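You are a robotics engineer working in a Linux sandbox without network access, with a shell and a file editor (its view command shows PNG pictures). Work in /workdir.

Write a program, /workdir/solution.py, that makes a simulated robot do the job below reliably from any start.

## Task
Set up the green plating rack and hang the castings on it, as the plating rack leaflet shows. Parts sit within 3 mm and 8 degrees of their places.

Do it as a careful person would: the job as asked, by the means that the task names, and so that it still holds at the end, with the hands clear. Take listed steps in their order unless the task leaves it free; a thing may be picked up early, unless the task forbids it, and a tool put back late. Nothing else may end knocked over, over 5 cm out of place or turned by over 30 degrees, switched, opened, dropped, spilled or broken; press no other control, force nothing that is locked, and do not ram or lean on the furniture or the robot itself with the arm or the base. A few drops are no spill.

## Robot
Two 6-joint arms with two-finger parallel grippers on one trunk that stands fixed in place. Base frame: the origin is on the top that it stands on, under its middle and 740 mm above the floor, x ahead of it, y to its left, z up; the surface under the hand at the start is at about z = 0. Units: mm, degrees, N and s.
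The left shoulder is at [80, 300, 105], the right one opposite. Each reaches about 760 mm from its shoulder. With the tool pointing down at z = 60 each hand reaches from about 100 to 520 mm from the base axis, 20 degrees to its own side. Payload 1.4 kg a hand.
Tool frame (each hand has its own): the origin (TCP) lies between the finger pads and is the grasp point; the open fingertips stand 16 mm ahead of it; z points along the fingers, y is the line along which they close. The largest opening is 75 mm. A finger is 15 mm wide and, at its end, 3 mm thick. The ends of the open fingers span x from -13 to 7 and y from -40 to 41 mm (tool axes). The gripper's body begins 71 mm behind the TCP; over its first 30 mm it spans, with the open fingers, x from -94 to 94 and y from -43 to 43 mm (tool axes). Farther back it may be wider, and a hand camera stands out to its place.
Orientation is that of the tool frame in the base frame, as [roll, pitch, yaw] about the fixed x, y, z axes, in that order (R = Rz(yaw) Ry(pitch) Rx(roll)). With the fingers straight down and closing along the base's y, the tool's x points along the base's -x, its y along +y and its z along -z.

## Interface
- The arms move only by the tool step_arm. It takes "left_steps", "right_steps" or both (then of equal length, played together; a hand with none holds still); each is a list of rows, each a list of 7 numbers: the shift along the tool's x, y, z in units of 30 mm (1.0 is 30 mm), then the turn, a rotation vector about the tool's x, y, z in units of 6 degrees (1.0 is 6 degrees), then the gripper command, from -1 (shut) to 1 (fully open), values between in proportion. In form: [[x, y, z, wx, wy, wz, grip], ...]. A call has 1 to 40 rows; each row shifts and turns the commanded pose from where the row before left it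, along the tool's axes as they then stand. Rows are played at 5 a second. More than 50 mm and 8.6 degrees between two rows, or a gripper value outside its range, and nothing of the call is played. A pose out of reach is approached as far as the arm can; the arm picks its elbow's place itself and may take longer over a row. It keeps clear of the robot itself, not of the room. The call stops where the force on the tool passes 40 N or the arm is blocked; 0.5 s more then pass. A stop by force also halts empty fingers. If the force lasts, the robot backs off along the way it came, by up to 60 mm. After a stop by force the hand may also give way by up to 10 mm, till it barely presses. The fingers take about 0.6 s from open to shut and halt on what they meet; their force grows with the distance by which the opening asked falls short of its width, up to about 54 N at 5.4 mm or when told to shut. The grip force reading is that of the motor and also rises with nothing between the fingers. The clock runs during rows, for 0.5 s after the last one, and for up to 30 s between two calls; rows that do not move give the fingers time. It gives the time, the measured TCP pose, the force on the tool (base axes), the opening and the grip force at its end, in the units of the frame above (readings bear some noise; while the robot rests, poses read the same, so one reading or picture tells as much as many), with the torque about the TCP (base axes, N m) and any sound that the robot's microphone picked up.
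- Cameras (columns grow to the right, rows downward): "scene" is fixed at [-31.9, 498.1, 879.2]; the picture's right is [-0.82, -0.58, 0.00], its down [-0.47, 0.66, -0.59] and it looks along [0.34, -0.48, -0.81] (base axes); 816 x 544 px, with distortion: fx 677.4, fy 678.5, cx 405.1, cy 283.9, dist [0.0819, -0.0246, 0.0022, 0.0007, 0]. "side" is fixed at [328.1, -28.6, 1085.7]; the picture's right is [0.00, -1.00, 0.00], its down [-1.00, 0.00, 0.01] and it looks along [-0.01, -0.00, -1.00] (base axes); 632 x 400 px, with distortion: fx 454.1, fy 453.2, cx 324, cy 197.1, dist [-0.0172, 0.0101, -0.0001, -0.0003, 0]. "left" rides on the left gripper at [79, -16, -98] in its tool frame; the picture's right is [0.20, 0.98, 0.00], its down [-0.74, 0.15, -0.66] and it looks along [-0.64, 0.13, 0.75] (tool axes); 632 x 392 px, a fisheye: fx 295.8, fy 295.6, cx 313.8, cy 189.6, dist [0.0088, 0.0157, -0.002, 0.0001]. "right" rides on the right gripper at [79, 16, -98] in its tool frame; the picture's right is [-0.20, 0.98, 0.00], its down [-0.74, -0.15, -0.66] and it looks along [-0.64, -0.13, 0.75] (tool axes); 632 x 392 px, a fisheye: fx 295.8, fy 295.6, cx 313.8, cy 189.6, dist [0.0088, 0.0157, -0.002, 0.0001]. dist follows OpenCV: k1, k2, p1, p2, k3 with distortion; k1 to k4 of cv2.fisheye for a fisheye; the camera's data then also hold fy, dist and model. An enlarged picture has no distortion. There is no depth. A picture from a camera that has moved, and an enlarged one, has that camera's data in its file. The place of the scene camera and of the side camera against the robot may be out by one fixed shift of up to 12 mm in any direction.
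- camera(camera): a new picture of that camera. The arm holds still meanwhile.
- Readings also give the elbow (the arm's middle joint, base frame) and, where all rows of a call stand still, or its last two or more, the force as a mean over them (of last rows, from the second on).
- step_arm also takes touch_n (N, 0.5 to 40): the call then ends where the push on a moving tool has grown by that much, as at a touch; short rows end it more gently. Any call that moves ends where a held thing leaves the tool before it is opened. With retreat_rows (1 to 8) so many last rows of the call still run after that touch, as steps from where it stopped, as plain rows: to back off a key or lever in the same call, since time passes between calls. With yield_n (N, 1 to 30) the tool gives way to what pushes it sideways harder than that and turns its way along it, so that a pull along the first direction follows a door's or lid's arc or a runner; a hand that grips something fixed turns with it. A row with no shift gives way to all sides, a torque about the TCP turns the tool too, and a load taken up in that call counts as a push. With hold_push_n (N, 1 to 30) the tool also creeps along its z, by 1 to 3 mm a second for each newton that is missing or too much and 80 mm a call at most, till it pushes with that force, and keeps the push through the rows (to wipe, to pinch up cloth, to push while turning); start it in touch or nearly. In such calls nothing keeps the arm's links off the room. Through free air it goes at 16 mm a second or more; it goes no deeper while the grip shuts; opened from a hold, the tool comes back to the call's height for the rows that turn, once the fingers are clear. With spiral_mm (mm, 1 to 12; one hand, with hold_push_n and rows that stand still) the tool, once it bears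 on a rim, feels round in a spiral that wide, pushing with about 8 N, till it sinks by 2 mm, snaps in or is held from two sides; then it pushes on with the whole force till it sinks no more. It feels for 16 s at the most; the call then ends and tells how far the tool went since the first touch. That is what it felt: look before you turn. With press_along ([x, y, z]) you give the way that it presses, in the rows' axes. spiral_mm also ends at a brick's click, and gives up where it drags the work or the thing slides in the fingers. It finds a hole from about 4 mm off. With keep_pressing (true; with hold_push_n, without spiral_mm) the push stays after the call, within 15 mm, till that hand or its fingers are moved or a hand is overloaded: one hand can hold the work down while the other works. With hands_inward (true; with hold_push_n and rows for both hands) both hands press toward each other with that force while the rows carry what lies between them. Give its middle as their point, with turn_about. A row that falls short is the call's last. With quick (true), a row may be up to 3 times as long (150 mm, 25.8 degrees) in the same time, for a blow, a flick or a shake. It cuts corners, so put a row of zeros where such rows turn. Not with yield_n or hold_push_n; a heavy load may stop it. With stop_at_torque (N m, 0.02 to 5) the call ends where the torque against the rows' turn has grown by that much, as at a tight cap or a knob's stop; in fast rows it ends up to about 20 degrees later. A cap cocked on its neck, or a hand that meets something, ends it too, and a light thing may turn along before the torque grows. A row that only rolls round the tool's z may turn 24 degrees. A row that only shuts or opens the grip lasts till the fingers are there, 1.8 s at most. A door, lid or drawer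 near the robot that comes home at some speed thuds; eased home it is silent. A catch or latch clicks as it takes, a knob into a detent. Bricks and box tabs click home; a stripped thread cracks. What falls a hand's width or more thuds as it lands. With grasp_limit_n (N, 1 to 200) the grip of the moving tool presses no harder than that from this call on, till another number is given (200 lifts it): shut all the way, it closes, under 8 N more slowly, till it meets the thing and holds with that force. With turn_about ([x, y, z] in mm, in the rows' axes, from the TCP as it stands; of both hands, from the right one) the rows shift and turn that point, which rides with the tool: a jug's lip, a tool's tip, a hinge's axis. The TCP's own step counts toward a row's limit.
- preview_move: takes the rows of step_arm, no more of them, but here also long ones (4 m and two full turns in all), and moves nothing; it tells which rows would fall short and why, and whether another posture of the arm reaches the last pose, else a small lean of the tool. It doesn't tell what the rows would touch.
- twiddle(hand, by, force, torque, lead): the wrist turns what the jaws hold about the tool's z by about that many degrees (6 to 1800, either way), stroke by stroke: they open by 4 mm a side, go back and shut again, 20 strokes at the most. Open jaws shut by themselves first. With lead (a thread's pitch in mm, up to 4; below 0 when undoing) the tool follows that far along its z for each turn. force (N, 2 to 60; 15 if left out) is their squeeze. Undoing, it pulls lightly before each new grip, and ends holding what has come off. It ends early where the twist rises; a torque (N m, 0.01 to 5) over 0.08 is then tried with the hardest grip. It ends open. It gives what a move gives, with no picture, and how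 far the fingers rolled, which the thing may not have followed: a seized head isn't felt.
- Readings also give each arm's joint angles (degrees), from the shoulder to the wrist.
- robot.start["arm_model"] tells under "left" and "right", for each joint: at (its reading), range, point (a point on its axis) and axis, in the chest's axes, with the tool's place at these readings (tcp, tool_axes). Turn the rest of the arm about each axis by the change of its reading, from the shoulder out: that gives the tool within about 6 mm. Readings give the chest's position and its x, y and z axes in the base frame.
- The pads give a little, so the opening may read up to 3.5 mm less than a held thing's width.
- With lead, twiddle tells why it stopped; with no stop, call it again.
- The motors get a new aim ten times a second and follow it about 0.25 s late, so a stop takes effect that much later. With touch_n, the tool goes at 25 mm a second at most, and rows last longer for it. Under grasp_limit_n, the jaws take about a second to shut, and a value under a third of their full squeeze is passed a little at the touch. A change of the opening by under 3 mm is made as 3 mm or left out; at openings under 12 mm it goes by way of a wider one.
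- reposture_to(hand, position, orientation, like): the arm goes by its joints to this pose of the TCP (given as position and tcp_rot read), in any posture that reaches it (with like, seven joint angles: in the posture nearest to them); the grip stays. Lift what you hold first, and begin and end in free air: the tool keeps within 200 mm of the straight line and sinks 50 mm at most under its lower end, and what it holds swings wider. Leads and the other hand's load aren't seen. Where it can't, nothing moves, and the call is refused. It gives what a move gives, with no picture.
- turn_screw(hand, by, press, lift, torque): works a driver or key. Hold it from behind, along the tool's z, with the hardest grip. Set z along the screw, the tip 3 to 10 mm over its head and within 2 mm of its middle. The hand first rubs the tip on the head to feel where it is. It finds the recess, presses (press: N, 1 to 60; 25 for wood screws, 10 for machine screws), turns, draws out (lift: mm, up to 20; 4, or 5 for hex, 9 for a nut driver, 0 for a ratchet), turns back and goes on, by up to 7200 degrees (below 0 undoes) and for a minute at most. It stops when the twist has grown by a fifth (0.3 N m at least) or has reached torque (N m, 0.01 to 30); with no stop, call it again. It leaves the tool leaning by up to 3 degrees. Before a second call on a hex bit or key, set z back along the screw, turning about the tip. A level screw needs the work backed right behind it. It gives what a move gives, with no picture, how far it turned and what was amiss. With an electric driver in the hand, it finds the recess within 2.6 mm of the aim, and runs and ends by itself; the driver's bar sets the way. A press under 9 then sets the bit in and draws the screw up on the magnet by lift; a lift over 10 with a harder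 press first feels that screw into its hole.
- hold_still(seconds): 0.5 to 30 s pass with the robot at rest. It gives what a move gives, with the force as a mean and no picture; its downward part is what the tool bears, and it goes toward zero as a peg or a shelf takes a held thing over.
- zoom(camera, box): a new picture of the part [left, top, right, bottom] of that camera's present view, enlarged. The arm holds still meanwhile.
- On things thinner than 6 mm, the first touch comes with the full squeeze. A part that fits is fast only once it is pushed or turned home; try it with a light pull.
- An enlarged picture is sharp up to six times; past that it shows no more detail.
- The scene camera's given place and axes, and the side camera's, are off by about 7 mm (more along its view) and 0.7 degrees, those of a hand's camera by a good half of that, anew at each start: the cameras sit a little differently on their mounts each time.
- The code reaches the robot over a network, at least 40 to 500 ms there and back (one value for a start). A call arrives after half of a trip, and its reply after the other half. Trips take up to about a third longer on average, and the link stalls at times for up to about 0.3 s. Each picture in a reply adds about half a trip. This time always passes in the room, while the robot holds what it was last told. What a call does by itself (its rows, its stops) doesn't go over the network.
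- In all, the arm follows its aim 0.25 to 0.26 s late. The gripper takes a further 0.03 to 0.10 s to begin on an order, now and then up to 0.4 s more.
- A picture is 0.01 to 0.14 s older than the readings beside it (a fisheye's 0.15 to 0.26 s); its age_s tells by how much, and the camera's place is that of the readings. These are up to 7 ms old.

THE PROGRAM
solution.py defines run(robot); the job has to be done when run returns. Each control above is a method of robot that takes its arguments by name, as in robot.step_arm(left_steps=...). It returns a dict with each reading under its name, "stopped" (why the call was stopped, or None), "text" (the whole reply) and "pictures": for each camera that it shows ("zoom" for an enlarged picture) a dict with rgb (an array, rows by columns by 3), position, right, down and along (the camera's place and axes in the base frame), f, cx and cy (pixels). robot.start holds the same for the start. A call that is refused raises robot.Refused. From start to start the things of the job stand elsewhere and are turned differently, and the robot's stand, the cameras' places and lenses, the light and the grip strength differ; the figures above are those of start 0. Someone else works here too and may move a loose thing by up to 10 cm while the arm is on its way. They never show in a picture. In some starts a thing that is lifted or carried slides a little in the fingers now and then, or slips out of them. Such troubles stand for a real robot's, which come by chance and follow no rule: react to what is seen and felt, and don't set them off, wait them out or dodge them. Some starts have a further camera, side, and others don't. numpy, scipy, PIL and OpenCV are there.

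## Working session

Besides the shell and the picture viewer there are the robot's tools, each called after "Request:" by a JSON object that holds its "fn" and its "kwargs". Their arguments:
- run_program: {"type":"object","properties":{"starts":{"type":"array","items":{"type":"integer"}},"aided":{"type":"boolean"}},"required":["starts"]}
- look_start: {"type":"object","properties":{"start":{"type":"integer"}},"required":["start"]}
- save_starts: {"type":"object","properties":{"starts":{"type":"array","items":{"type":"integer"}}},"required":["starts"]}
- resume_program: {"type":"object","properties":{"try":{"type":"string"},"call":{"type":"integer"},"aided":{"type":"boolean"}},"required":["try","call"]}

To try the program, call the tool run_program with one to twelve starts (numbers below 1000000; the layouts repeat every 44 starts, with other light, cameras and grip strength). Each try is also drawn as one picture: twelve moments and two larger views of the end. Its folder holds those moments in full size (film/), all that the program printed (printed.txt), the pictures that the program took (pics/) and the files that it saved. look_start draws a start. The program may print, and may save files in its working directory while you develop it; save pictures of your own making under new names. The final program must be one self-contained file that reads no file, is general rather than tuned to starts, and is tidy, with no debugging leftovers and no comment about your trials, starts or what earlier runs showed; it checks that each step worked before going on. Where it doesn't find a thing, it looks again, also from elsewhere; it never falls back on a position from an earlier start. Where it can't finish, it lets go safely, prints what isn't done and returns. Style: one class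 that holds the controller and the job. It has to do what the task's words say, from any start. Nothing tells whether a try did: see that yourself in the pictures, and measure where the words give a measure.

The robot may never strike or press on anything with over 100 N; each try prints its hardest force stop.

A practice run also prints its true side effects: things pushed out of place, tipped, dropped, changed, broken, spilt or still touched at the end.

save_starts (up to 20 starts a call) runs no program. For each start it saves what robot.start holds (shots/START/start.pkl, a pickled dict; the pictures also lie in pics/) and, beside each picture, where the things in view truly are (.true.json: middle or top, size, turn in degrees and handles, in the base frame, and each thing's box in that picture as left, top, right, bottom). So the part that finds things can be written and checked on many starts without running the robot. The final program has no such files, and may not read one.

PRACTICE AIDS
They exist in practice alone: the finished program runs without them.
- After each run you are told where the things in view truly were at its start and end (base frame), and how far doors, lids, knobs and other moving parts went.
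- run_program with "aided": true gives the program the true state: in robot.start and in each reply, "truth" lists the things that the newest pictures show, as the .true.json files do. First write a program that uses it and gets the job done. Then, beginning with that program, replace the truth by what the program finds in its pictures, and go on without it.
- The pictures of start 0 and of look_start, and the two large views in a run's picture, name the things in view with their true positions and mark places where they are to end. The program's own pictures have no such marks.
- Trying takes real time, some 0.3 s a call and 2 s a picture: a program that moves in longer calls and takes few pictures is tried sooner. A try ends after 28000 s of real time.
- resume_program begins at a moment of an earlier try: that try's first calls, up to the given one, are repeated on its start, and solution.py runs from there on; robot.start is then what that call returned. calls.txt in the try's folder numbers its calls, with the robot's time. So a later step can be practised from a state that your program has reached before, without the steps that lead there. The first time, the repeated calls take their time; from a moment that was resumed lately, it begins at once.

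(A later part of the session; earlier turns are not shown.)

View /workdir/m.png

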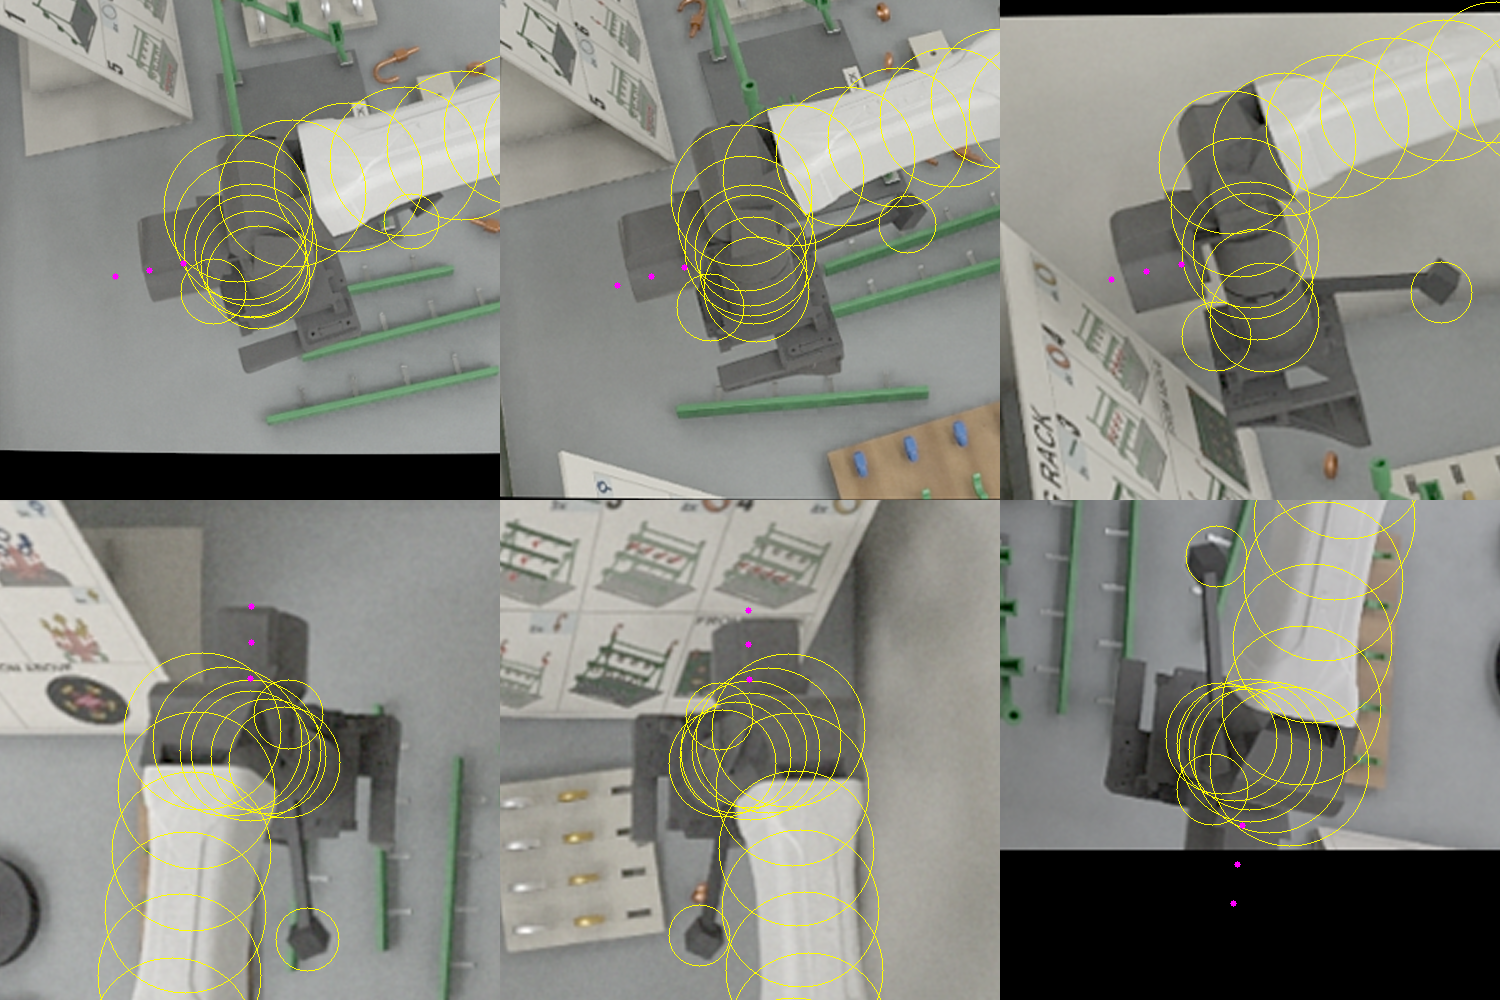

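```bash
cd /workdir
cat > rv.py <<'E'
"""offline review test; rv.py build -> rv.pkl"""
from v import *
import re
def build(runs):
  C=[]
  for r in runs:
    D=load(r);log=open(rundir(r)+'/log.txt').read().split('\n');F=D['fits'];n=0
    while n<len(F):
        if F[n]['who']!='review': n+=1;continue
        g=F[n-1];rack=g['guess'];m=n
        while m<len(F) and F[m]['who']=='review': m+=1
        cams={f['v']:f['cam'] for f in F[n:m]};fs=F[n:m:len(cams)]
        k=next(i for i,l in enumerate(log) if f'fit#{n-1} ' in l)+1;lines=[]
        for l in log[k:k+25]:
            if 'REVIEW' in l: lines.append(l)
            elif lines: break
        S=seats();items=[]
        for f in fs:
            on=inv(rack)@f['pose'];i=min(range(len(S)),key=lambda i:norm((S[i].pose-on)[:3,3])+99*(S[i].kind!=f['kind']));off=(inv(S[i].pose)@on)[:3,3];tr=None
            for l in lines:
                a=re.findall(r'\[([^\]]*)\]',l)
                if f['kind'] in l and len(a)>2 and abs(np.array(a[1].split(),float)-off).max()<.06 and f"s{f['score']:.2f}" in l: tr=np.array(a[2].split(),float);lines.remove(l);break
            items.append((i,on,tr))
        if any(t is not None and S[i].kind in RADIUS for i,_,t in items): C.append(dict(r=r,call=D['obs'][F[n]['v']]['call'],rack=rack,obs=[dict(D['obs'][v],pose=c) for v,c in cams.items()],items=items))
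        n=m
  return C
def case(c):
    j=object.__new__(PlatingRackJob);j.seats=seats();j.rack=Bag(kind='frame',pose=c['rack'],seat=None);j.things=[j.rack];T=[]
    for i,on,tr in c['items']:
        s=j.seats[i];on=s.pose if s.kind in RADIUS else on;s.thing=Bag(kind=s.kind,pose=c['rack']@on,on_rack=on,seat=s,true=tr);j.things.append(s.thing)
        if tr is not None and s.kind in RADIUS: T.append(s.thing)
    return j,[getview(c,k) for k in range(len(c['obs']))],T
if __name__=='__main__':
  if sys.argv[1]=='build':
    C=build(sys.argv[2:]);pickle.dump(C,open('rv.pkl','wb'));print(len(C))
  else:
    E={}
    for n,c in enumerate(pickle.load(open('rv.pkl','rb'))):
        j,V,T=case(c)
        for t in T:
            if t.kind[0] not in sys.argv[1]: continue
            for W in ([V]+[[v] for v in V] if len(V)>1 else [V])[:int(sys.argv[2])]:
                f=j.remeasure(t,W);o=inv(j.rack.pose@t.seat.pose)@f.pose;yaw=(heading(o)+90)%180-90;e=[o[0,3]-t.true[0],(yaw-t.true[3])*(abs(t.true[4]-90)>40),f.score]
                E.setdefault((t.kind,len(W)),[]).append(e)
                if abs(e[0])>1.8 or abs(e[1])>5.5: print(n,c['r'],c['call'],t.kind,t.seat.pose[1,3],[v.name for v in W],np.round(e,1),f.count,t.true[[0,3,4]])
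    for k,e in E.items(): e=np.array(e);print(k,len(e),'med',np.median(e,0),'p90',np.percentile(abs(e[:,:2]),90,axis=0),'min score',e[:,2].min().round(2))
E
python3 rv.py build 23.0 23.2 25.3 25.4 25.5 25.7 26.3 26.5 26.1 26.6 26.8 26.9 && time python3 rv.py l 3
```

```text
41
12 25.7 710 large hoop 26.0 ['side'] [-6.9  1.   0. ] 0 [ 0.9 -1.   3. ]
12 25.7 710 large hoop -26.0 ['side'] [-6.6  0.   0. ] 0 [0.6 0.  7. ]
16 26.3 518 large hoop -26.0 ['side'] [-8.4 -5.   0.8] 163 [ 1.8 -3.  26. ]
17 26.3 603 large hoop 78.0 ['side'] [ 0.  -6.1  0.8] 144 [-3.  6. 45.]
17 26.3 603 large hoop -26.0 ['side'] [-11.5  -0.2   0.8] 130 [  7.8   1.  160. ]
18 26.3 650 large hoop -26.0 ['side'] [-5.6  0.   0.8] 126 [  1.8 -22.   71. ]
25 26.5 867 large hoop 78.0 ['scene'] [ -4.6 -12.    0. ] 0 [-1.4 12.  36. ]
25 26.5 867 large hoop -78.0 ['scene'] [-5.1 -1.   0. ] 0 [-0.9  1.  23. ]
25 26.5 867 large hoop 26.0 ['scene'] [-4.4  0.   0. ] 0 [-1.6  0.   4. ]
26 26.5 886 large hoop 78.0 ['scene'] [-4.6 -0.   0. ] 0 [-1.4 17.  68. ]
26 26.5 886 large hoop -78.0 ['scene'] [-5.1 -1.   0. ] 0 [-0.9  1.  23. ]
26 26.5 886 large hoop 26.0 ['scene'] [-4.4  0.   0. ] 0 [-1.6  0.   4. ]
27 26.5 907 large hoop 78.0 ['scene'] [-4.6 -0.   0. ] 0 [-1.4 36.  86. ]
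27 26.5 907 large hoop -78.0 ['scene'] [-5.1 -1.   0. ] 0 [-0.9  1.  23. ]
27 26.5 907 large hoop 26.0 ['scene'] [-4.4  0.   0. ] 0 [-1.6  0.   4. ]
30 26.1 485 large hoop 78.0 ['scene'] [-0.6 12.   0.7] 20 [ 0.6  2.  23. ]
30 26.1 485 large hoop -78.0 ['scene'] [-7.1  1.   0. ] 0 [ 1.1 -1.  23. ]
30 26.1 485 large hoop 26.0 ['scene'] [-7.4  1.   0. ] 0 [ 1.4 -1.   3. ]
30 26.1 485 large hoop -26.0 ['scene'] [-7.2  0.   0. ] 0 [1.2 0.  2. ]
33 26.6 475 large hoop 78.0 ['scene'] [ 6.  -1.   0.7] 60 [-4.6 11.  31. ]
33 26.6 475 large hoop -78.0 ['side'] [-5.4  1.   0. ] 0 [-0.6 -1.  23. ]
33 26.6 475 large hoop 26.0 ['side'] [ -4.3 -18.    0.7] 56 [-0.6  0.   2. ]
33 26.6 475 large hoop -26.0 ['side'] [-4.4  0.   0. ] 0 [-1.6  0.   6. ]
34 26.6 495 large hoop -78.0 ['side'] [-5.4  1.   0. ] 0 [-0.6 -1.  23. ]
34 26.6 495 large hoop -26.0 ['side'] [-4.4  0.   0. ] 0 [-1.6  0.   6. ]
40 26.9 665 large hoop 78.0 ['scene'] [-7.4 -5.   0. ] 5 [ 1.4  5.  23. ]
40 26.9 665 large hoop -78.0 ['scene'] [-6.4  1.   0. ] 0 [ 0.4 -1.  23. ]
40 26.9 665 large hoop 26.0 ['scene'] [-6.4 -1.   0. ] 0 [0.4 1.  3. ]
40 26.9 665 large hoop -26.0 ['scene'] [-6.4 -1.   0. ] 0 [ 0.4  1.  13. ]
('large hoop', 1) 86 med [-0.45  0.    0.78] p90 [6.4  2.99] min score 0.0
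('large hoop', 2) 27 med [ 0.11 -0.17  0.83] p90 [1.22 2.34] min score 0.72
real	0m20.690s
user	0m20.664s
sys	0m0.079s
```

```bash
cd /workdir && python3 - <<'E'
import pickle
print([n for n in range(32) if 'side' not in pickle.load(open(f'shots/{n}/start.pkl','rb'))['pictures']])
E
cat > e1.py <<'E'
from ed import *
rep('''    """Balls that cover an arm from its foot to its wrist."""''','''    """Balls that cover an arm from its foot to its wrist, and the motor that stands out there."""''')
rep('''                     for k in np.linspace(0, 1, 2 + int(norm(b - a) / 45))])''','''                     for k in np.linspace(0, 1, 2 + int(norm(b - a) / 45))]
                    + [[*apply(frames[4], [-out, 0, 0]), 43] for out in (42, 68)])''')
rep(" + [[-82, 0, -97, 27]]","")
rep('''# An arm's errors:''','''FEET = np.array([[60, side * y, z, 50] for side in (1, -1) for y, z in ((235, 30), (365, 30), (300, 60), (300, 130))])
# An arm's errors:''')
rep('''"""The distance from the open hand to its own foot and upper arm, to the mast's foot and to former bumps."""''','''"""The distance from the open hand to its upper arm, to the feet of arms and mast, and to former stops."""''')
rep('''75, -3), np.vstack([link_balls(frames)[:10], MAST[:4]])''','''75, -5), np.vstack([link_balls(frames)[:10], MAST[:4], FEET])''')
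span('''            if reply['stopped'] or 'leant' in reply['text']:''','''                raise Setback(f"the {arm.name} arm stopped''','''            if reply['stopped'] or 'leant' in reply['text'] or 'short' in reply['text']:
                arm.bumps.append(arm.q)
            if reply['stopped'] or 'short' in reply['text']:
                arm.in_step, self.busy = False, None
                if 'other arm' in reply['text']:
                    self.arm_room = min(self.arm_room + 8, 54)
                if "robot's body" in reply['text']:
                    arm.body_room = min(arm.body_room + 6, 30)
''')
rep('''def bar_ends_show(''','''def dimmest(view, shape, pose, hidden):
    """How much of a shape's colour the dimmer parts within its outline have."""
    inside = cv2.erode(paint(view, shape.hulls, pose), np.ones((3, 3), np.uint8)) > hidden
    return np.percentile(tint(view, shape.colour)[inside], [4, 12, 25]).mean() if inside.sum() > 30 else -np.inf


def bar_ends_show(''')
rep('''        return max(results, key=lambda found: found.score)

    def review''','''        dim = np.array([[dimmest(view, shape, found.pose, hidden) for found in results] for view, hidden in zip(views, masks)])
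        return results[np.argmax([found.score for found in results] + DIMW * dim[np.isfinite(dim).all(1)].sum(0))]

    def review''')
rep("ATTEMPTS = 10\n","ATTEMPTS = 10\nDIMW = 1.\n")
rep("def main(j):","def main(j):",1) if 0 else None
E
python3 e1.py; sed -i 's/if abs(e\[0\])>1.8 or abs(e\[1\])>5.5:/if f.count>40 and (abs(e[0])>1.8 or abs(e[1])>5.5):/; s/E.setdefault((t.kind,len(W)),\[\]).append(e)/f.count>40 and E.setdefault((t.kind,len(W)),[]).append(e)/' rv.py; python3 rv.py lmr 3
```

```text
[]
6 25.4 775 large hoop -26.0 ['side'] [-2.9 -9.9  0.6] 200 [-1.2 -1.   3. ]
8 25.5 557 ring 78.0 ['side'] [ 1.9 -0.7  0.8] 76 [-2.3  1.  10. ]
10 25.7 334 ring 26.0 ['side'] [-0.2 -8.8  0.8] 58 [0. 0. 7.]
10 25.7 334 ring -26.0 ['side'] [-1.5 -8.7  0.8] 60 [-0.3  0.   6. ]
17 26.3 603 large hoop 78.0 ['side'] [ 0.  -6.1  0.8] 144 [-3.  6. 45.]
17 26.3 603 large hoop -26.0 ['side'] [-2.7 -2.   0.7] 79 [  7.8   1.  160. ]
21 26.3 708 large hoop -26.0 ['side'] [-1.8  0.   0.7] 136 [  1.8 -23.   71. ]
33 26.6 475 large hoop 26.0 ['side'] [ -4.3 -18.    0.7] 56 [-0.6  0.   2. ]
34 26.6 495 large hoop 26.0 ['side'] [ -4.2 -17.9   0.8] 57 [-0.6  0.   2. ]
36 26.9 367 ring 26.0 ['scene', 'side'] [-0.9 -6.7  0.8] 83 [-0.6  1.  11. ]
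36 26.9 367 ring 26.0 ['side'] [-0.9 -6.7  0.8] 83 [-0.6  1.  11. ]
38 26.9 513 medium hoop 78.0 ['scene', 'side'] [ 0.1 -5.7  0.7] 82 [ 0.4  7.  16. ]
38 26.9 513 medium hoop 78.0 ['side'] [ 0.1 -5.7  0.7] 82 [ 0.4  7.  16. ]
39 26.9 546 medium hoop 78.0 ['scene', 'side'] [-0.2 -6.2  0.7] 83 [ 0.4  0.  14. ]
39 26.9 546 medium hoop 78.0 ['side'] [-0.2 -6.2  0.7] 83 [ 0.4  0.  14. ]
('ring', 1) 69 med [-0.17 -0.35  0.8 ] p90 [0.97 4.06] min score 0.68
('medium hoop', 1) 52 med [-0.3  -0.38  0.8 ] p90 [0.81 3.29] min score 0.71
('large hoop', 1) 62 med [-0.34  0.    0.8 ] p90 [1.32 2.56] min score 0.6
('ring', 2) 33 med [-0.07 -0.02  0.82] p90 [0.62 3.93] min score 0.71
('medium hoop', 2) 28 med [-0.24 -1.44  0.79] p90 [1.08 4.21] min score 0.71
('large hoop', 2) 26 med [-0.18 -0.23  0.83] p90 [1.05 2.25] min score 0.72
```

```bash
cd /workdir && cat > e1.py <<'E'
from ed import *
rep('''        return results[np.argmax([found.score for found in results] + DIMW * dim[np.isfinite(dim).all(1)].sum(0))]
''','''        merits = [found.score - abs(twist(inv(thing.seat.pose) @ guess)).sum() / 200 for found, guess in zip(results, guesses)]
        return results[np.argmax(merits + .7 * dim[np.isfinite(dim).all(1)].sum(0))]
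''')
rep("DIMW = 1.\n","")
E
python3 e1.py; python3 rv.py lmr 3; cat > a17.py <<'E'
from rv import *
C=pickle.load(open('rv.pkl','rb'));ims=[]
for a in sys.argv[1:]:
    n,k,y,cam=a.split(',');j,V,T=case(C[int(n)]);t=next(t for t in T if t.kind[0]==k and t.seat.pose[1,3]==float(y));v=next(v for v in V if v.name==cam)
    f=j.remeasure(t,[v]);ims.append(over(v,[(SHAPES[t.kind],f.pose)],320,hidden=j.masked_for(v,t),txt=a))
show(ims,5)
E
python3 a17.py 6,l,-26,side 10,r,26,side 33,l,26,side 36,r,26,side 39,m,78,side
```

```text
8 25.5 557 ring 78.0 ['side'] [ 1.9 -0.7  0.8] 76 [-2.3  1.  10. ]
16 26.3 518 large hoop -26.0 ['side'] [-8.1 -3.2  0.7] 148 [ 1.8 -3.  26. ]
17 26.3 603 large hoop -26.0 ['side'] [-2.7 -2.   0.7] 79 [  7.8   1.  160. ]
18 26.3 650 large hoop -26.0 ['side'] [-5.6  0.   0.8] 126 [  1.8 -22.   71. ]
21 26.3 708 large hoop -26.0 ['side'] [-1.8  0.   0.7] 136 [  1.8 -23.   71. ]
36 26.9 367 ring 78.0 ['scene', 'side'] [-0.3  6.4  0.7] 75 [  0.4   0.  172. ]
36 26.9 367 ring 78.0 ['side'] [-0.3  6.4  0.7] 75 [  0.4   0.  172. ]
('ring', 1) 69 med [-0.15 -0.02  0.78] p90 [0.95 3.79] min score 0.68
('medium hoop', 1) 52 med [-0.28 -0.13  0.78] p90 [0.89 2.71] min score 0.7
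('large hoop', 1) 62 med [-0.22  0.    0.8 ] p90 [1.23 2.45] min score 0.58
('ring', 2) 33 med [-0.2  -0.02  0.81] p90 [0.6  3.89] min score 0.67
('medium hoop', 2) 28 med [-0.09 -1.06  0.78] p90 [0.92 2.95] min score 0.7
('large hoop', 2) 26 med [-0.1  -0.6   0.81] p90 [0.99 2.19] min score 0.69
```

View /workdir/m.png

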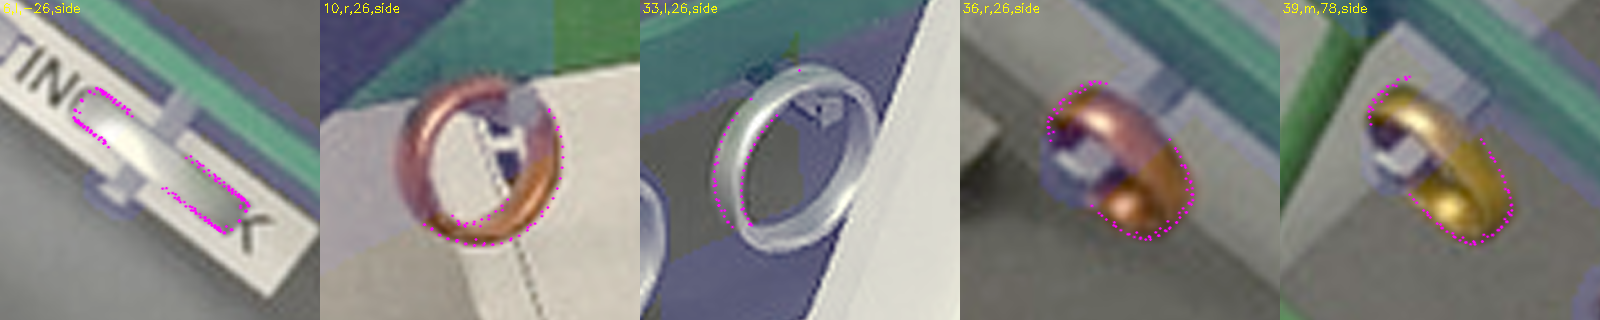

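```bash
cd /workdir && cat > a18.py <<'E'
from rv import *
C=pickle.load(open('rv.pkl','rb'));ims=[]
for a in sys.argv[1:]:
    n,k,y,cam=a.split(',');j,V,T=case(C[int(n)]);t=next(t for t in T if t.kind[0]==k and t.seat.pose[1,3]==float(y));v=next(v for v in V if v.name==cam);h=j.masked_for(v,t);S=SHAPES[t.kind];R=[]
    for x in np.linspace(-6,6,9):
      for yaw in (0,-14,14):
        g=j.rack.pose@t.seat.pose@frame(x,.6,rz=yaw);f=fit(v,S,g,spread([1,.6,.3,1,1,6]),h,(5,4,3,3),g);o=inv(j.rack.pose@t.seat.pose)@f.pose
        R.append([x,yaw,o[0,3],heading(o),f.score,f.count,dimmest(v,S,f.pose,h)])
    R=np.array(R);print(R[np.argsort(-R[:,4]-R[:,6])[:7]])
E
python3 a18.py 16,l,-26,side 18,l,-26,side
```

```text
[[  1.5  -14.     1.42  -5.28   0.74 129.     6.22]
 [  0.   -14.    -1.18 -14.3    0.78 155.     6.16]
 [ -1.5  -14.    -1.46 -15.94   0.78 177.     6.15]
 [  0.     0.     1.09  -2.8    0.68 130.     6.23]
 [ -4.5    0.    -6.33  -6.22   0.8  148.     6.1 ]
 [ -6.   -14.    -6.58  -8.01   0.8  163.     6.09]
 [ -6.     0.    -6.39  -6.62   0.78 156.     6.1 ]]
[[  0.   -14.     1.27 -19.23   0.79 150.     6.22]
 [ -1.5  -14.     1.04 -18.76   0.77 154.     6.22]
 [  1.5  -14.     1.47 -19.69   0.78 155.     6.19]
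 [ -4.5    0.    -3.75   0.92   0.83 126.     6.11]
 [ -6.   -14.    -6.22  -9.71   0.72 160.     6.15]
 [ -3.     0.    -3.62   1.18   0.76 126.     6.1 ]
 [ -1.5   14.    -1.8    9.     0.73 123.     6.13]]
```

```bash
cd /workdir && cat > e1.py <<'E'
from ed import *
span('def dimmest(','def bar_ends_show(','''def changes(view, before):
    """The pixels in which a view differs from an earlier one; their `marks` are the same four points."""
    old = cv2.warpPerspective(before.rgb, cv2.getPerspectiveTransform(before.marks, view.marks), view.rgb.shape[1::-1])
    ratio = np.log((view.rgb + np.float32(30)) / (old + np.float32(30)))
    return abs(cv2.GaussianBlur(ratio, (0, 0), 1.)).max(-1) > .1


def filled(view, shape, pose, hidden, pixel_mask):
    """How much more of a mask lies within a shape's outline than around it."""
    body = paint(view, shape.hulls, pose)
    inside, around = (pixel_mask[mask > hidden] for mask in (body, grown(body, 7) - grown(body, 2)))
    return (inside.sum() + 30) / (len(inside) + 60) - around.sum() / (len(around) + 60)


''')
span('''        dim = np.array([[dimmest''','''        views = [view for name in self.fixed if (view := self.gauged_view(name))]''','''        for view, hidden in zip(views, masks):
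            if shape.colour == 'silver' and view.name in self.backdrops:  # the label's letters also fit a silver outline
                new = changes(view, self.backdrops[view.name])
                for found in results:
                    found.score += (filled(view, shape, found.pose, hidden, new) - .5) / 2
        return max(zip(results, guesses), key=lambda pair: pair[0].score - abs(twist(inv(thing.seat.pose) @ pair[1])).sum() / 200)[0]

    def uncover_rack(self, arm):
        """Parks an arm where it hides the fewest seats from the fixed cameras."""
        rays = np.vstack([np.linspace(camera[:3, 3], apply(self.rack.pose, seat.pose[:3, 3]), 40)
                          for camera in self.fixed.values() for seat in self.seats])

        def hides(swing):
            q = PARKED + [swing, 0, 0, 0, 0, 0]
            balls = self.body_balls(arm, q, self.tool_pose(arm, q), 0, 0)
            return (cdist(rays, balls[:, :3]) < balls[:, 3] + 25).reshape(len(rays) // 40, -1).any(1).sum()

        self.fold(arm, sorted(range(-105, 106, 15), key=lambda swing: hides(swing) + abs(swing - self.idle_swing(arm)) / 40))

    def review(self):
        """Measures all that is on the rack with the fixed cameras, which see best how far along its prong a casting is."""
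        for arm in self.arms:
            self.uncover_rack(arm)
''')
rep('''                self.forget(thing)
        self.carry_along()
''','''                self.forget(thing)
        if not self.seated('large hoop'):
            self.backdrops = {view.name: view for view in views}
        self.carry_along()
''')
rep('''        return view if found.score > .5 and found.count > 200 else None''','''        view.marks = np.float32(project(view, apply(self.rack.pose, CORNERS[::2] * [85, 125, 0])))
        return view if found.score > .5 and found.count > 200 else None''')
rep('''        self.overviews = []
        self.clutter_depth''','''        self.overviews = []
        self.backdrops = {}
        self.clutter_depth''')
span('''    def park(self''','''    def room_for(''','''    def fold(self, arm, swings, others=None, insist=True):
        """Folds an arm up, facing the first of these ways in which there is room."""
        others = self.robot_balls([self.other(arm)]) if others is None else others
        postures = [PARKED + [swing, 0, -raised, 0, 0, 0] for swing in swings for raised in (0, 25)]
        goal = max(postures, key=lambda q: self.gap_at(arm, q, others, True))
        if abs(goal - arm.q).max() > 4:
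            self.travel(arm, goal, insist=insist)

    def park(self, arm, swing=None, others=None, insist=True):
        """Folds an arm up, facing as near to `swing` as there is room; by default away from the rack."""
        swing = self.idle_swing(arm) if swing is None else swing
        self.fold(arm, [swing + turn for turn in sorted(range(-60, 61, 15), key=abs)], others, insist)

''')
E
python3 e1.py; cat > e2.py <<'E'
s=open('rv.py').read()
s=s.replace("    return j,[getview(c,k) for k in range(len(c['obs']))],T","""    def views(c):
        V=[getview(c,k) for k in range(len(c['obs']))]
        for v in V: v.marks=np.float32(project(v,apply(c['rack'],CORNERS[::2]*[85,125,0])))
        return V
    B=[b for b in ALL if b['r']==c['r'] and b['call']<c['call'] and not any(j.seats[i].kind[0]=='l' for i,_,_ in b['items'])]
    j.backdrops={v.name:v for v in views(B[-1])} if B else {}
    return j,views(c),T
ALL=pickle.load(open('rv.pkl','rb'))""")
open('rv.py','w').write(s)
E
python3 e2.py; python3 rv.py l 3; cat > a18.py <<'E'
from rv import *
# absent hoops: scores on reviews without large hoops that have an earlier review
for c in ALL:
    j,V,T=case(c)
    if j.backdrops and not j.seated('large hoop'):
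        o=[]
        for s in j.seats:
            if s.kind[0]=='l': t=Bag(kind=s.kind,pose=c['rack']@s.pose,on_rack=s.pose,seat=s);f=j.remeasure(t,V);o.append((round(float(f.score),2),f.count))
        print(c['r'],o)
E
python3 a18.py
```

```text
16 26.3 518 large hoop 26.0 ['side'] [-2.2 -7.7  0.7] 164 [ 0.9  1.  17. ]
16 26.3 518 large hoop -26.0 ['side'] [-8.1 -3.2  0.6] 148 [ 1.8 -3.  26. ]
17 26.3 603 large hoop -26.0 ['side'] [-11.5  -0.2   0.7] 130 [  7.8   1.  160. ]
18 26.3 650 large hoop -26.0 ['side'] [-5.6  0.   0.7] 126 [  1.8 -22.   71. ]
21 26.3 708 large hoop -26.0 ['side'] [-5.5  0.   0.6] 129 [  1.8 -23.   71. ]
('large hoop', 1) 62 med [-0.13  0.    0.93] p90 [1.23 2.4 ] min score 0.61
('large hoop', 2) 26 med [ 0.15 -0.5   0.99] p90 [1.08 1.86] min score 0.74
25.3 [(0.23, 216), (-0.17, 126), (0.34, 165), (0.51, 134)]
25.4 [(0.19, 191), (-0.04, 192), (0.31, 167), (0.59, 194)]
25.4 [(0.17, 193), (-0.03, 196), (0.29, 167), (0.6, 196)]
25.4 [(0.2, 195), (-0.05, 192), (0.29, 168), (0.59, 198)]
25.5 [(0.03, 79), (-0.11, 122), (0.02, 121), (0.04, 136)]
25.7 [(0.0, 7), (0.03, 114), (0.02, 24), (-0.06, 80)]
26.3 [(0.12, 90), (-0.15, 108), (0.35, 164), (0.56, 131)]
26.3 [(0.18, 62), (-0.15, 123), (0.35, 161), (0.51, 131)]
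26.5 [(0.11, 115), (-0.1, 92), (0.04, 122), (0.02, 115)]
26.1 [(0.22, 63), (0.29, 67), (0.26, 66), (0.38, 49)]
26.6 [(-0.29, 221), (0.28, 53), (0.04, 192), (0.33, 81)]
26.9 [(0.19, 70), (0.03, 124), (0.14, 87), (0.19, 112)]
26.9 [(0.18, 74), (0.07, 115), (0.16, 90), (0.21, 114)]
26.9 [(0.14, 93), (-0.01, 123), (0.17, 87), (0.21, 84)]
```

```bash
cd /workdir && cat > a17.py <<'E'
from rv import *
ims=[]
for n,cam in ((16,'side'),(6,'side'),(33,'scene'),(40,'side')):
    j,V,T=case(ALL[n]);v=next(v for v in V if v.name==cam);m=changes(v,j.backdrops[cam]);c=project(v,apply(j.rack.pose,[-70,0,50])).astype(int)
    f=lambda im:cv2.getRectSubPix(np.ascontiguousarray(im),(330,260),tuple(map(float,c)))
    ims.append(np.vstack([f(v.rgb[...,::-1]),f(np.dstack([m*255]*3).astype(np.uint8))]))
show(ims,4);print(CORNERS[::2])
E
python3 a17.py
```

```text
[[-1. -1. -1.]
 [-1.  1. -1.]
 [ 1. -1. -1.]
 [ 1.  1. -1.]]
```

View /workdir/m.png

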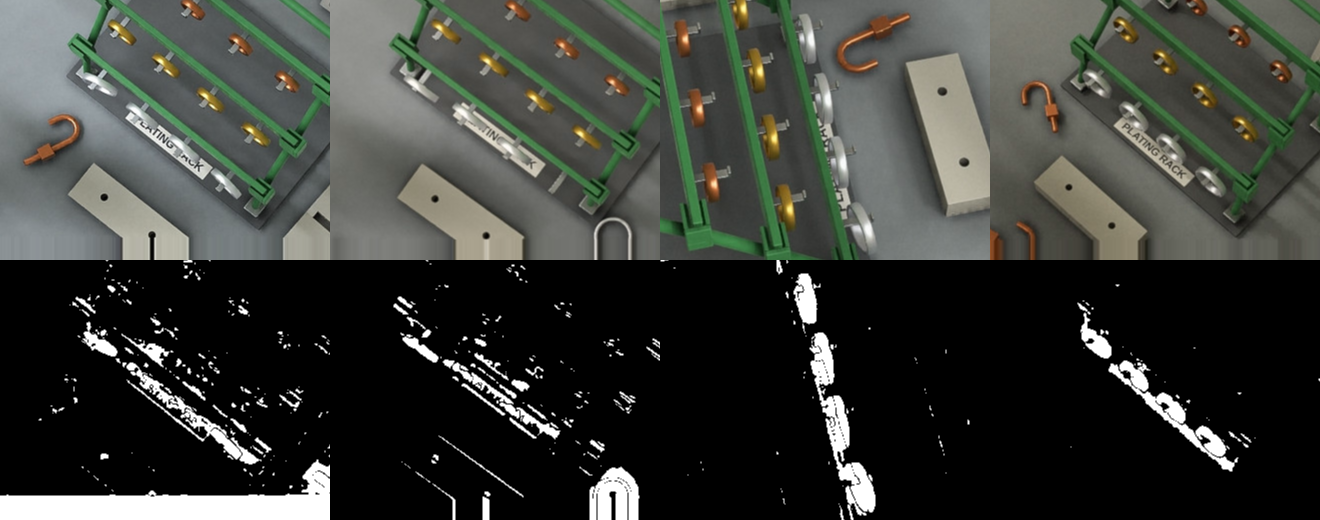

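```bash
cd /workdir && cat > e1.py <<'E'
from ed import *
span('def changes(','def filled(','''def changes(view, before):
    """The pixels that differ from an earlier view by more than a shadow; the views' `marks` are the same four points."""
    value = tint(view, 'pale')
    old = cv2.warpPerspective(tint(before, 'pale'), cv2.getPerspectiveTransform(before.marks, view.marks), value.shape[::-1])
    return (value > grown(old, 1) + .05) | (value < -grown(-old, 1) - .3)


''')
rep("found.score += (filled(view, shape, found.pose, hidden, new) - .5) / 2","found.score += (filled(view, shape, found.pose, hidden, new) - .5) / len(views)")
E
python3 e1.py; python3 rv.py l 3; python3 a18.py | tr '\n' ' '; python3 a17.py >/dev/null
```

```text
16 26.3 518 large hoop -26.0 ['side'] [-8.1 -3.2  0.4] 148 [ 1.8 -3.  26. ]
17 26.3 603 large hoop -26.0 ['side'] [-2.7 -2.   0.7] 79 [  7.8   1.  160. ]
('large hoop', 1) 62 med [-0.18  0.    1.08] p90 [1.   2.24] min score 0.36
('large hoop', 2) 26 med [ 0.03 -0.5   1.  ] p90 [1.08 2.01] min score 0.79
25.3 [(0.03, 216), (-0.37, 126), (0.14, 165), (0.28, 134)] 25.4 [(-0.02, 191), (-0.23, 192), (0.11, 167), (0.39, 194)] 25.4 [(-0.03, 193), (-0.23, 196), (0.09, 167), (0.4, 196)] 25.4 [(0.0, 195), (-0.25, 192), (0.1, 168), (0.39, 198)] 25.5 [(0.04, 79), (-0.11, 122), (0.04, 121), (0.07, 136)] 25.7 [(0.0, 7), (0.03, 114), (0.02, 24), (-0.06, 80)] 26.3 [(-0.02, 211), (-0.36, 108), (0.13, 164), (0.3, 131)] 26.3 [(-0.01, 62), (-0.36, 123), (0.16, 161), (0.31, 131)] 26.5 [(0.11, 106), (-0.1, 92), (0.05, 122), (0.14, 127)] 26.1 [(0.23, 63), (0.29, 67), (0.26, 66), (0.38, 49)] 26.6 [(-0.29, 221), (0.28, 53), (0.04, 192), (0.33, 81)] 26.9 [(0.19, 70), (0.03, 124), (0.14, 87), (0.19, 112)] 26.9 [(0.2, 74), (0.07, 115), (0.16, 90), (0.21, 114)] 26.9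 [(0.14, 93), (-0.01, 123), (0.17, 87), (0.21, 84)] 
```

```bash
cd /workdir && cat > a19.py <<'E'
from rv import *
def ch2(view,before):
    value=tint(view,'pale');H=cv2.getPerspectiveTransform(before.marks,view.marks)
    old=cv2.warpPerspective(tint(before,'pale'),H,value.shape[::-1],borderMode=1)
    (dx,dy),_=cv2.phaseCorrelate(old-cv2.blur(old,(9,9)),value-cv2.blur(value,(9,9)))
    old=ndimage.shift(old,(dy,dx),order=1,mode='nearest');d=value-old
    return (d>.08)|(d<-.3),(dx,dy)
ims=[]
for n,y in ((16,-26),(16,26),(18,-26),(6,-26),(17,-26)):
    j,V,T=case(ALL[n]);t=next(t for t in T if t.kind[0]=='l' and t.seat.pose[1,3]==y);v=V[-1];h=j.masked_for(v,t);S=SHAPES[t.kind];R=[];b=j.backdrops[v.name]
    c=[x for x in ALL if x['r']==ALL[n]['r'] and any(o['pose'] is b.pose for o in x['obs'])][0];b.pose=j.rack.pose@inv(c['rack'])@b.pose;m,sh=ch2(v,b)
    for x in np.linspace(-6,6,9):
      for yaw in (0,-14,14):
        g=j.rack.pose@t.seat.pose@frame(x,.6,rz=yaw);f=fit(v,S,g,spread([1,.6,.3,1,1,6]),h,(5,4,3,3),g);o=inv(j.rack.pose@t.seat.pose)@f.pose
        R.append([o[0,3],heading(o),f.score,support(v,S,f.pose,h),support(b,S,f.pose,j.masked_for(b,t)),filled(v,S,f.pose,h,m)])
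    R=np.array(R);print(t.true[[0,3]],np.round(sh,1));print(R[[np.argmax(R[:,2]),np.argmax(R[:,2]-R[:,4]/2),np.argmax(R[:,2]+R[:,5])]])
    c=project(v,apply(j.rack.pose,[-70,0,50]));ims.append(cv2.getRectSubPix(np.dstack([m*255]*3).astype(np.uint8),(240,200),tuple(map(float,c))))
show(ims,5)
E
python3 a19.py
```

```text
[ 1.8 -3. ] [-0.1 -0.3]
[[-6.58 -8.01  0.8   1.82  1.78  0.11]
 [ 1.42 -5.28  0.74  1.69  1.49  0.39]
 [ 1.42 -5.28  0.74  1.69  1.49  0.39]]
[0.9 1. ] [-0.1 -0.3]
[[0.49 0.13 0.75 1.79 0.92 0.47]
 [0.92 0.65 0.74 1.7  0.86 0.46]
 [0.49 0.13 0.75 1.79 0.92 0.47]]
[  1.8 -22. ] [-0.2 -0.4]
[[ -3.75   0.92   0.83   1.92   1.98   0.18]
 [  6.68 -21.23   0.7    1.63   1.35   0.16]
 [  1.27 -19.23   0.79   1.89   1.82   0.47]]
[-1.2 -1. ] [-0.1 -0.8]
[[-0.64 -0.35  0.84  1.83  1.84  0.32]
 [ 6.38 -0.71  0.72  1.53  1.54  0.02]
 [-0.64 -0.35  0.84  1.83  1.84  0.32]]
[7.8 1. ] [-0.2 -0.3]
[[-3.7   0.81  0.84  1.9   1.95 -0.09]
 [ 5.09 -1.03  0.73  1.68  1.25  0.58]
 [ 6.35  7.46  0.72  1.75  1.42  0.65]]
```

```bash
cd /workdir && cat > e1.py <<'E'
from ed import *
span('def changes(','def filled(','''def changes(view, before):
    """The pixels that differ from an earlier view by more than a shadow; the views' `marks` are the same four points."""
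    new, warp = tint(view, 'pale'), cv2.getPerspectiveTransform(before.marks, view.marks)
    old = cv2.warpPerspective(tint(before, 'pale'), warp, new.shape[::-1], borderMode=cv2.BORDER_REPLICATE)
    shift = cv2.phaseCorrelate(*(image - cv2.blur(image, (9, 9)) for image in (old, new)))[0]
    change = new - ndimage.shift(old, np.clip(shift[::-1], -2, 2), order=1, mode='nearest')
    return (change > .08) | (change < -.3)


''')
rep("hidden, new) - .5) / len(views)","hidden, new) - .37) / len(views)")
# sight limits
rep('''        if not found or (abs((found.pose - thing.pose)[:3, 3]) > np.multiply(doubt, [4.5, 4.5, 3.5])).any() \\''','''        if not found or abs((found.pose - thing.pose)[:3, 3]).max() > doubt * (2 + 4 * found.score) \\''')
# roomier set-down for castings, relax before release
rep('''                around = np.c_[apply(pose, balls[:, :3])[:, :2], np.full((len(balls), 2), 20)]''','''                around = np.c_[apply(pose, points)[:, :2], np.full((len(points), 2), 20)]''')
rep('''        """Poses on the bare table at which a part could be set down, nearest first."""
        balls, others = SHAPES[thing.kind].balls, np.vstack([MAST] + [link_balls(chain(arm.side, arm.q))[:1] for arm in self.arms])
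''','''        """Poses on the bare table at which a part could be set down, or a casting fall over, nearest first."""
        points, others = SHAPES[thing.kind].balls[:, :3], np.vstack([MAST, FEET])
        points = np.vstack([points, RADIUS.get(thing.kind, 0) * CORNERS * [1.5, .5, 0]])
''')
rep('''        self.in_doubt |= hold is not arm.hold
''','''        self.drive(arm, [arm.q + self.errors[arm.part][12:18] * arm.play], 3., free=False)  # eases the pressure
        self.in_doubt |= hold is not arm.hold
''')
rep('''        arm.way_out = [self.tool_pose(arm) @ frame(z=-BACK_OFF)]
        self.back_out(arm)''','''        arm.way_out = [self.tool_pose(arm) @ frame(z=-BACK_OFF)]
        if thing.seat and thing.kind in RADIUS:  # it rolls to the middle of its prong, and the fingers follow it there
            aside = np.clip((inv(self.rack.pose) @ thing.pose - thing.seat.pose)[1, 3], -4, 4)
            follow = frame(*self.rack.pose[:3, :3] @ [-1.5, .6 - aside, 0]) @ self.tool_pose(arm)
            arm.way_out = [follow @ frame(z=-back) for back in (1.5, BACK_OFF)]
        self.back_out(arm)''')
E
python3 e1.py; python3 rv.py l 3; python3 a18.py | tr '\n' ' '
```

```text
17 26.3 603 large hoop -26.0 ['side'] [-2.7 -2.   0.9] 79 [  7.8   1.  160. ]
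('large hoop', 1) 62 med [-0.14  0.    1.22] p90 [0.98 2.04] min score 0.64
('large hoop', 2) 26 med [ 0.03 -0.5   1.15] p90 [0.99 2.01] min score 0.97
25.3 [(0.14, 216), (-0.25, 126), (0.27, 165), (0.41, 134)] 25.4 [(0.11, 191), (-0.1, 192), (0.24, 167), (0.52, 194)] 25.4 [(0.1, 193), (-0.1, 196), (0.22, 167), (0.53, 196)] 25.4 [(0.13, 195), (-0.12, 192), (0.23, 168), (0.52, 198)] 25.5 [(0.17, 79), (0.02, 122), (0.16, 121), (0.2, 136)] 25.7 [(0.13, 7), (0.16, 114), (0.15, 24), (0.07, 80)] 26.3 [(0.02, 90), (-0.23, 108), (0.26, 164), (0.43, 131)] 26.3 [(0.12, 62), (-0.23, 123), (0.29, 161), (0.44, 131)] 26.5 [(0.26, 106), (0.02, 142), (0.18, 122), (0.2, 115)] 26.1 [(0.36, 63), (0.42, 67), (0.39, 66), (0.51, 49)] 26.6 [(-0.16, 221), (0.41, 53), (0.17, 192), (0.46, 81)] 26.9 [(0.32, 70), (0.16, 124), (0.27, 87), (0.32, 112)] 26.9 [(0.32, 74), (0.18, 115), (0.3, 90), (0.36, 114)] 26.9 [(0.27, 93), (0.12, 123), (0.3, 87), (0.34, 84)] 
```

```bash
cd /workdir && cat > e1.py <<'E'
from ed import *
rep('''                        self.recover()
            self.attempt(self.review''','''                        self.recover()
                        if seat.thing:
                            break
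            self.attempt(self.review''')
E
python3 e1.py; ./mk.sh; python3 chk.py; cat fk.sh; grep -n "def review" -A4 fake.py; ./fk.sh 3 5 8 9 6 10 11 12 13 14
```

```text
2222 solution.py
undefined set() unused set()
{'setback'} unused {'_'}
#!/bin/bash
export OMP_NUM_THREADS=1; echo $@ | tr ' ' '\n' | xargs -P2 -n1 python3 fake.py > /tmp/f1 2>&1; grep -c " ok " /tmp/f1; sed -E 's/via [a-z]( x[0-9])?(, )?//g' /tmp/f1 | grep -vE "ok [0-9]+s (T h( x2)?)?(, )?$" | cut -c1-200
25:    def review(s): s.park(s.arms[0],75);s.park(s.arms[1])
26-    def plan(s,seat):
27-        t=time.time();p=super().plan(seat)
28-        if p and p.cost>=TIGHT: OUT.append('T '+seat.kind[0])
29-        if time.time()-t>25: OUT.append('slow '+seat.kind[0])
10
5 [367, 85, -2] ok 60s T b, 
9 [390, 90, 0] ok 91s T r, 
10 [350, 65, 0] ok 63s no clear way for left arm, 
12 [340, -10, 0] ok 103s T r, 
```

```bash
cd /workdir && sed -i 's/def review(s): s.park(s.arms\[0\],75);s.park(s.arms\[1\])/def review(s): [s.uncover_rack(a) for a in s.arms]/' fake.py && cat > a19.py <<'E'
from v import *
for r in '26.3 26.5 26.1 26.6 26.9 25.7 25.4'.split():
    j=job(pickle.load(open(rundir(r)+'/dbg.pkl','rb')));t=time.time()
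    def tr(a,g,**k): a.q=g
    j.travel=tr
    for a in j.arms: a.body_room=12;j.uncover_rack(a)
    out=[]
    for n,P in j.fixed.items():
        v=Bag(name=n,rgb=np.zeros((600,800)),f=600.,centre=np.array([400,300.]),pose=P);m=j.robot_mask(v);out.append(int(sample(m,project(v,np.array([[apply(j.rack.pose,s.pose[:3,3]) for s in j.seats]]))).sum()))
    print(r,[a.q[[0,2]].round() for a in j.arms],out,round(time.time()-t,1))
E
python3 a19.py; ./fk.sh 1 7
```

```text
26.3 [array([30., 85.]), array([ -1., 110.])] [15, 0] 0.1
26.5 [array([60., 85.]), array([ 15., 110.])] [15, 0] 0.1
26.1 [array([ 15., 110.]), array([ 15., 110.])] [16, 0] 0.1
26.6 [array([ 60., 110.]), array([  0., 110.])] [0, 6] 0.1
26.9 [array([ 75., 110.]), array([ 15., 110.])] [6, 0] 0.1
25.7 [array([-60., 110.]), array([  0., 110.])] [1, 16] 0.1
25.4 [array([-75., 110.]), array([  0., 110.])] [8, 0] 0.1
2
7 [388, 83, -3] ok 88s T b x2, no clear way for left arm, T r, 
```

```bash
cd /workdir && cat > e1.py <<'E'
from ed import *
span('''    def fold(self''','''    def room_for(''','''    def stand_by(self, arm, postures, others=None, insist=True):
        """Brings an arm to the first of these postures for which there is room."""
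        others = self.robot_balls([self.other(arm)]) if others is None else others
        goal = max(postures, key=lambda q: self.gap_at(arm, q, others, True))
        if abs(goal - arm.q).max() > 4:
            self.travel(arm, goal, insist=insist)

    def park(self, arm, swing=None, others=None, insist=True):
        """Folds an arm up, facing as near to `swing` as there is room; by default away from the rack."""
        swing = self.idle_swing(arm) if swing is None else swing
        self.stand_by(arm, [PARKED + [swing + turn, 0, -raised, 0, 0, 0] for turn in sorted(range(-60, 61, 15), key=abs)
                            for raised in (0, 25)], others, insist)

''')
span('''        def hides(swing):''','''    def review(''','''        def hides(q):
            balls = self.body_balls(arm, q, self.tool_pose(arm, q), 0, 0)
            return (cdist(rays, balls[:, :3]) < balls[:, 3] + 20).reshape(len(rays) // 40, -1).any(1).sum()

        postures = [PARKED + [swing, lean, -lean, 0, 0, 0] for swing in range(-105, 106, 15) for lean in (0, 30)]
        self.stand_by(arm, sorted(postures, key=lambda q: hides(q) + abs(q[0] - self.idle_swing(arm)) / 40 + q[1] / 15))

''')
E
python3 e1.py; python3 a19.py
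```

```text
26.3 [array([105.,  80.]), array([ -1., 110.])] [3, 0] 0.2
26.5 [array([90., 80.]), array([ 15., 110.])] [3, 0] 0.1
26.1 [array([-90.,  80.]), array([ 15., 110.])] [6, 0] 0.2
26.6 [array([ 60., 110.]), array([  0., 110.])] [0, 6] 0.1
26.9 [array([90., 80.]), array([ 15., 110.])] [1, 0] 0.1
25.7 [array([-75.,  80.]), array([  0., 110.])] [0, 11] 0.2
25.4 [array([-90.,  80.]), array([  0., 110.])] [2, 0] 0.1
```

```bash
cd /workdir && ./mk.sh; python3 chk.py; ./fk.sh 1 4
```

```text
2222 solution.py
undefined set() unused set()
{'setback'} unused {'_'}
2
4 [329, 105, -1] ok 76s T r, T h, 
```

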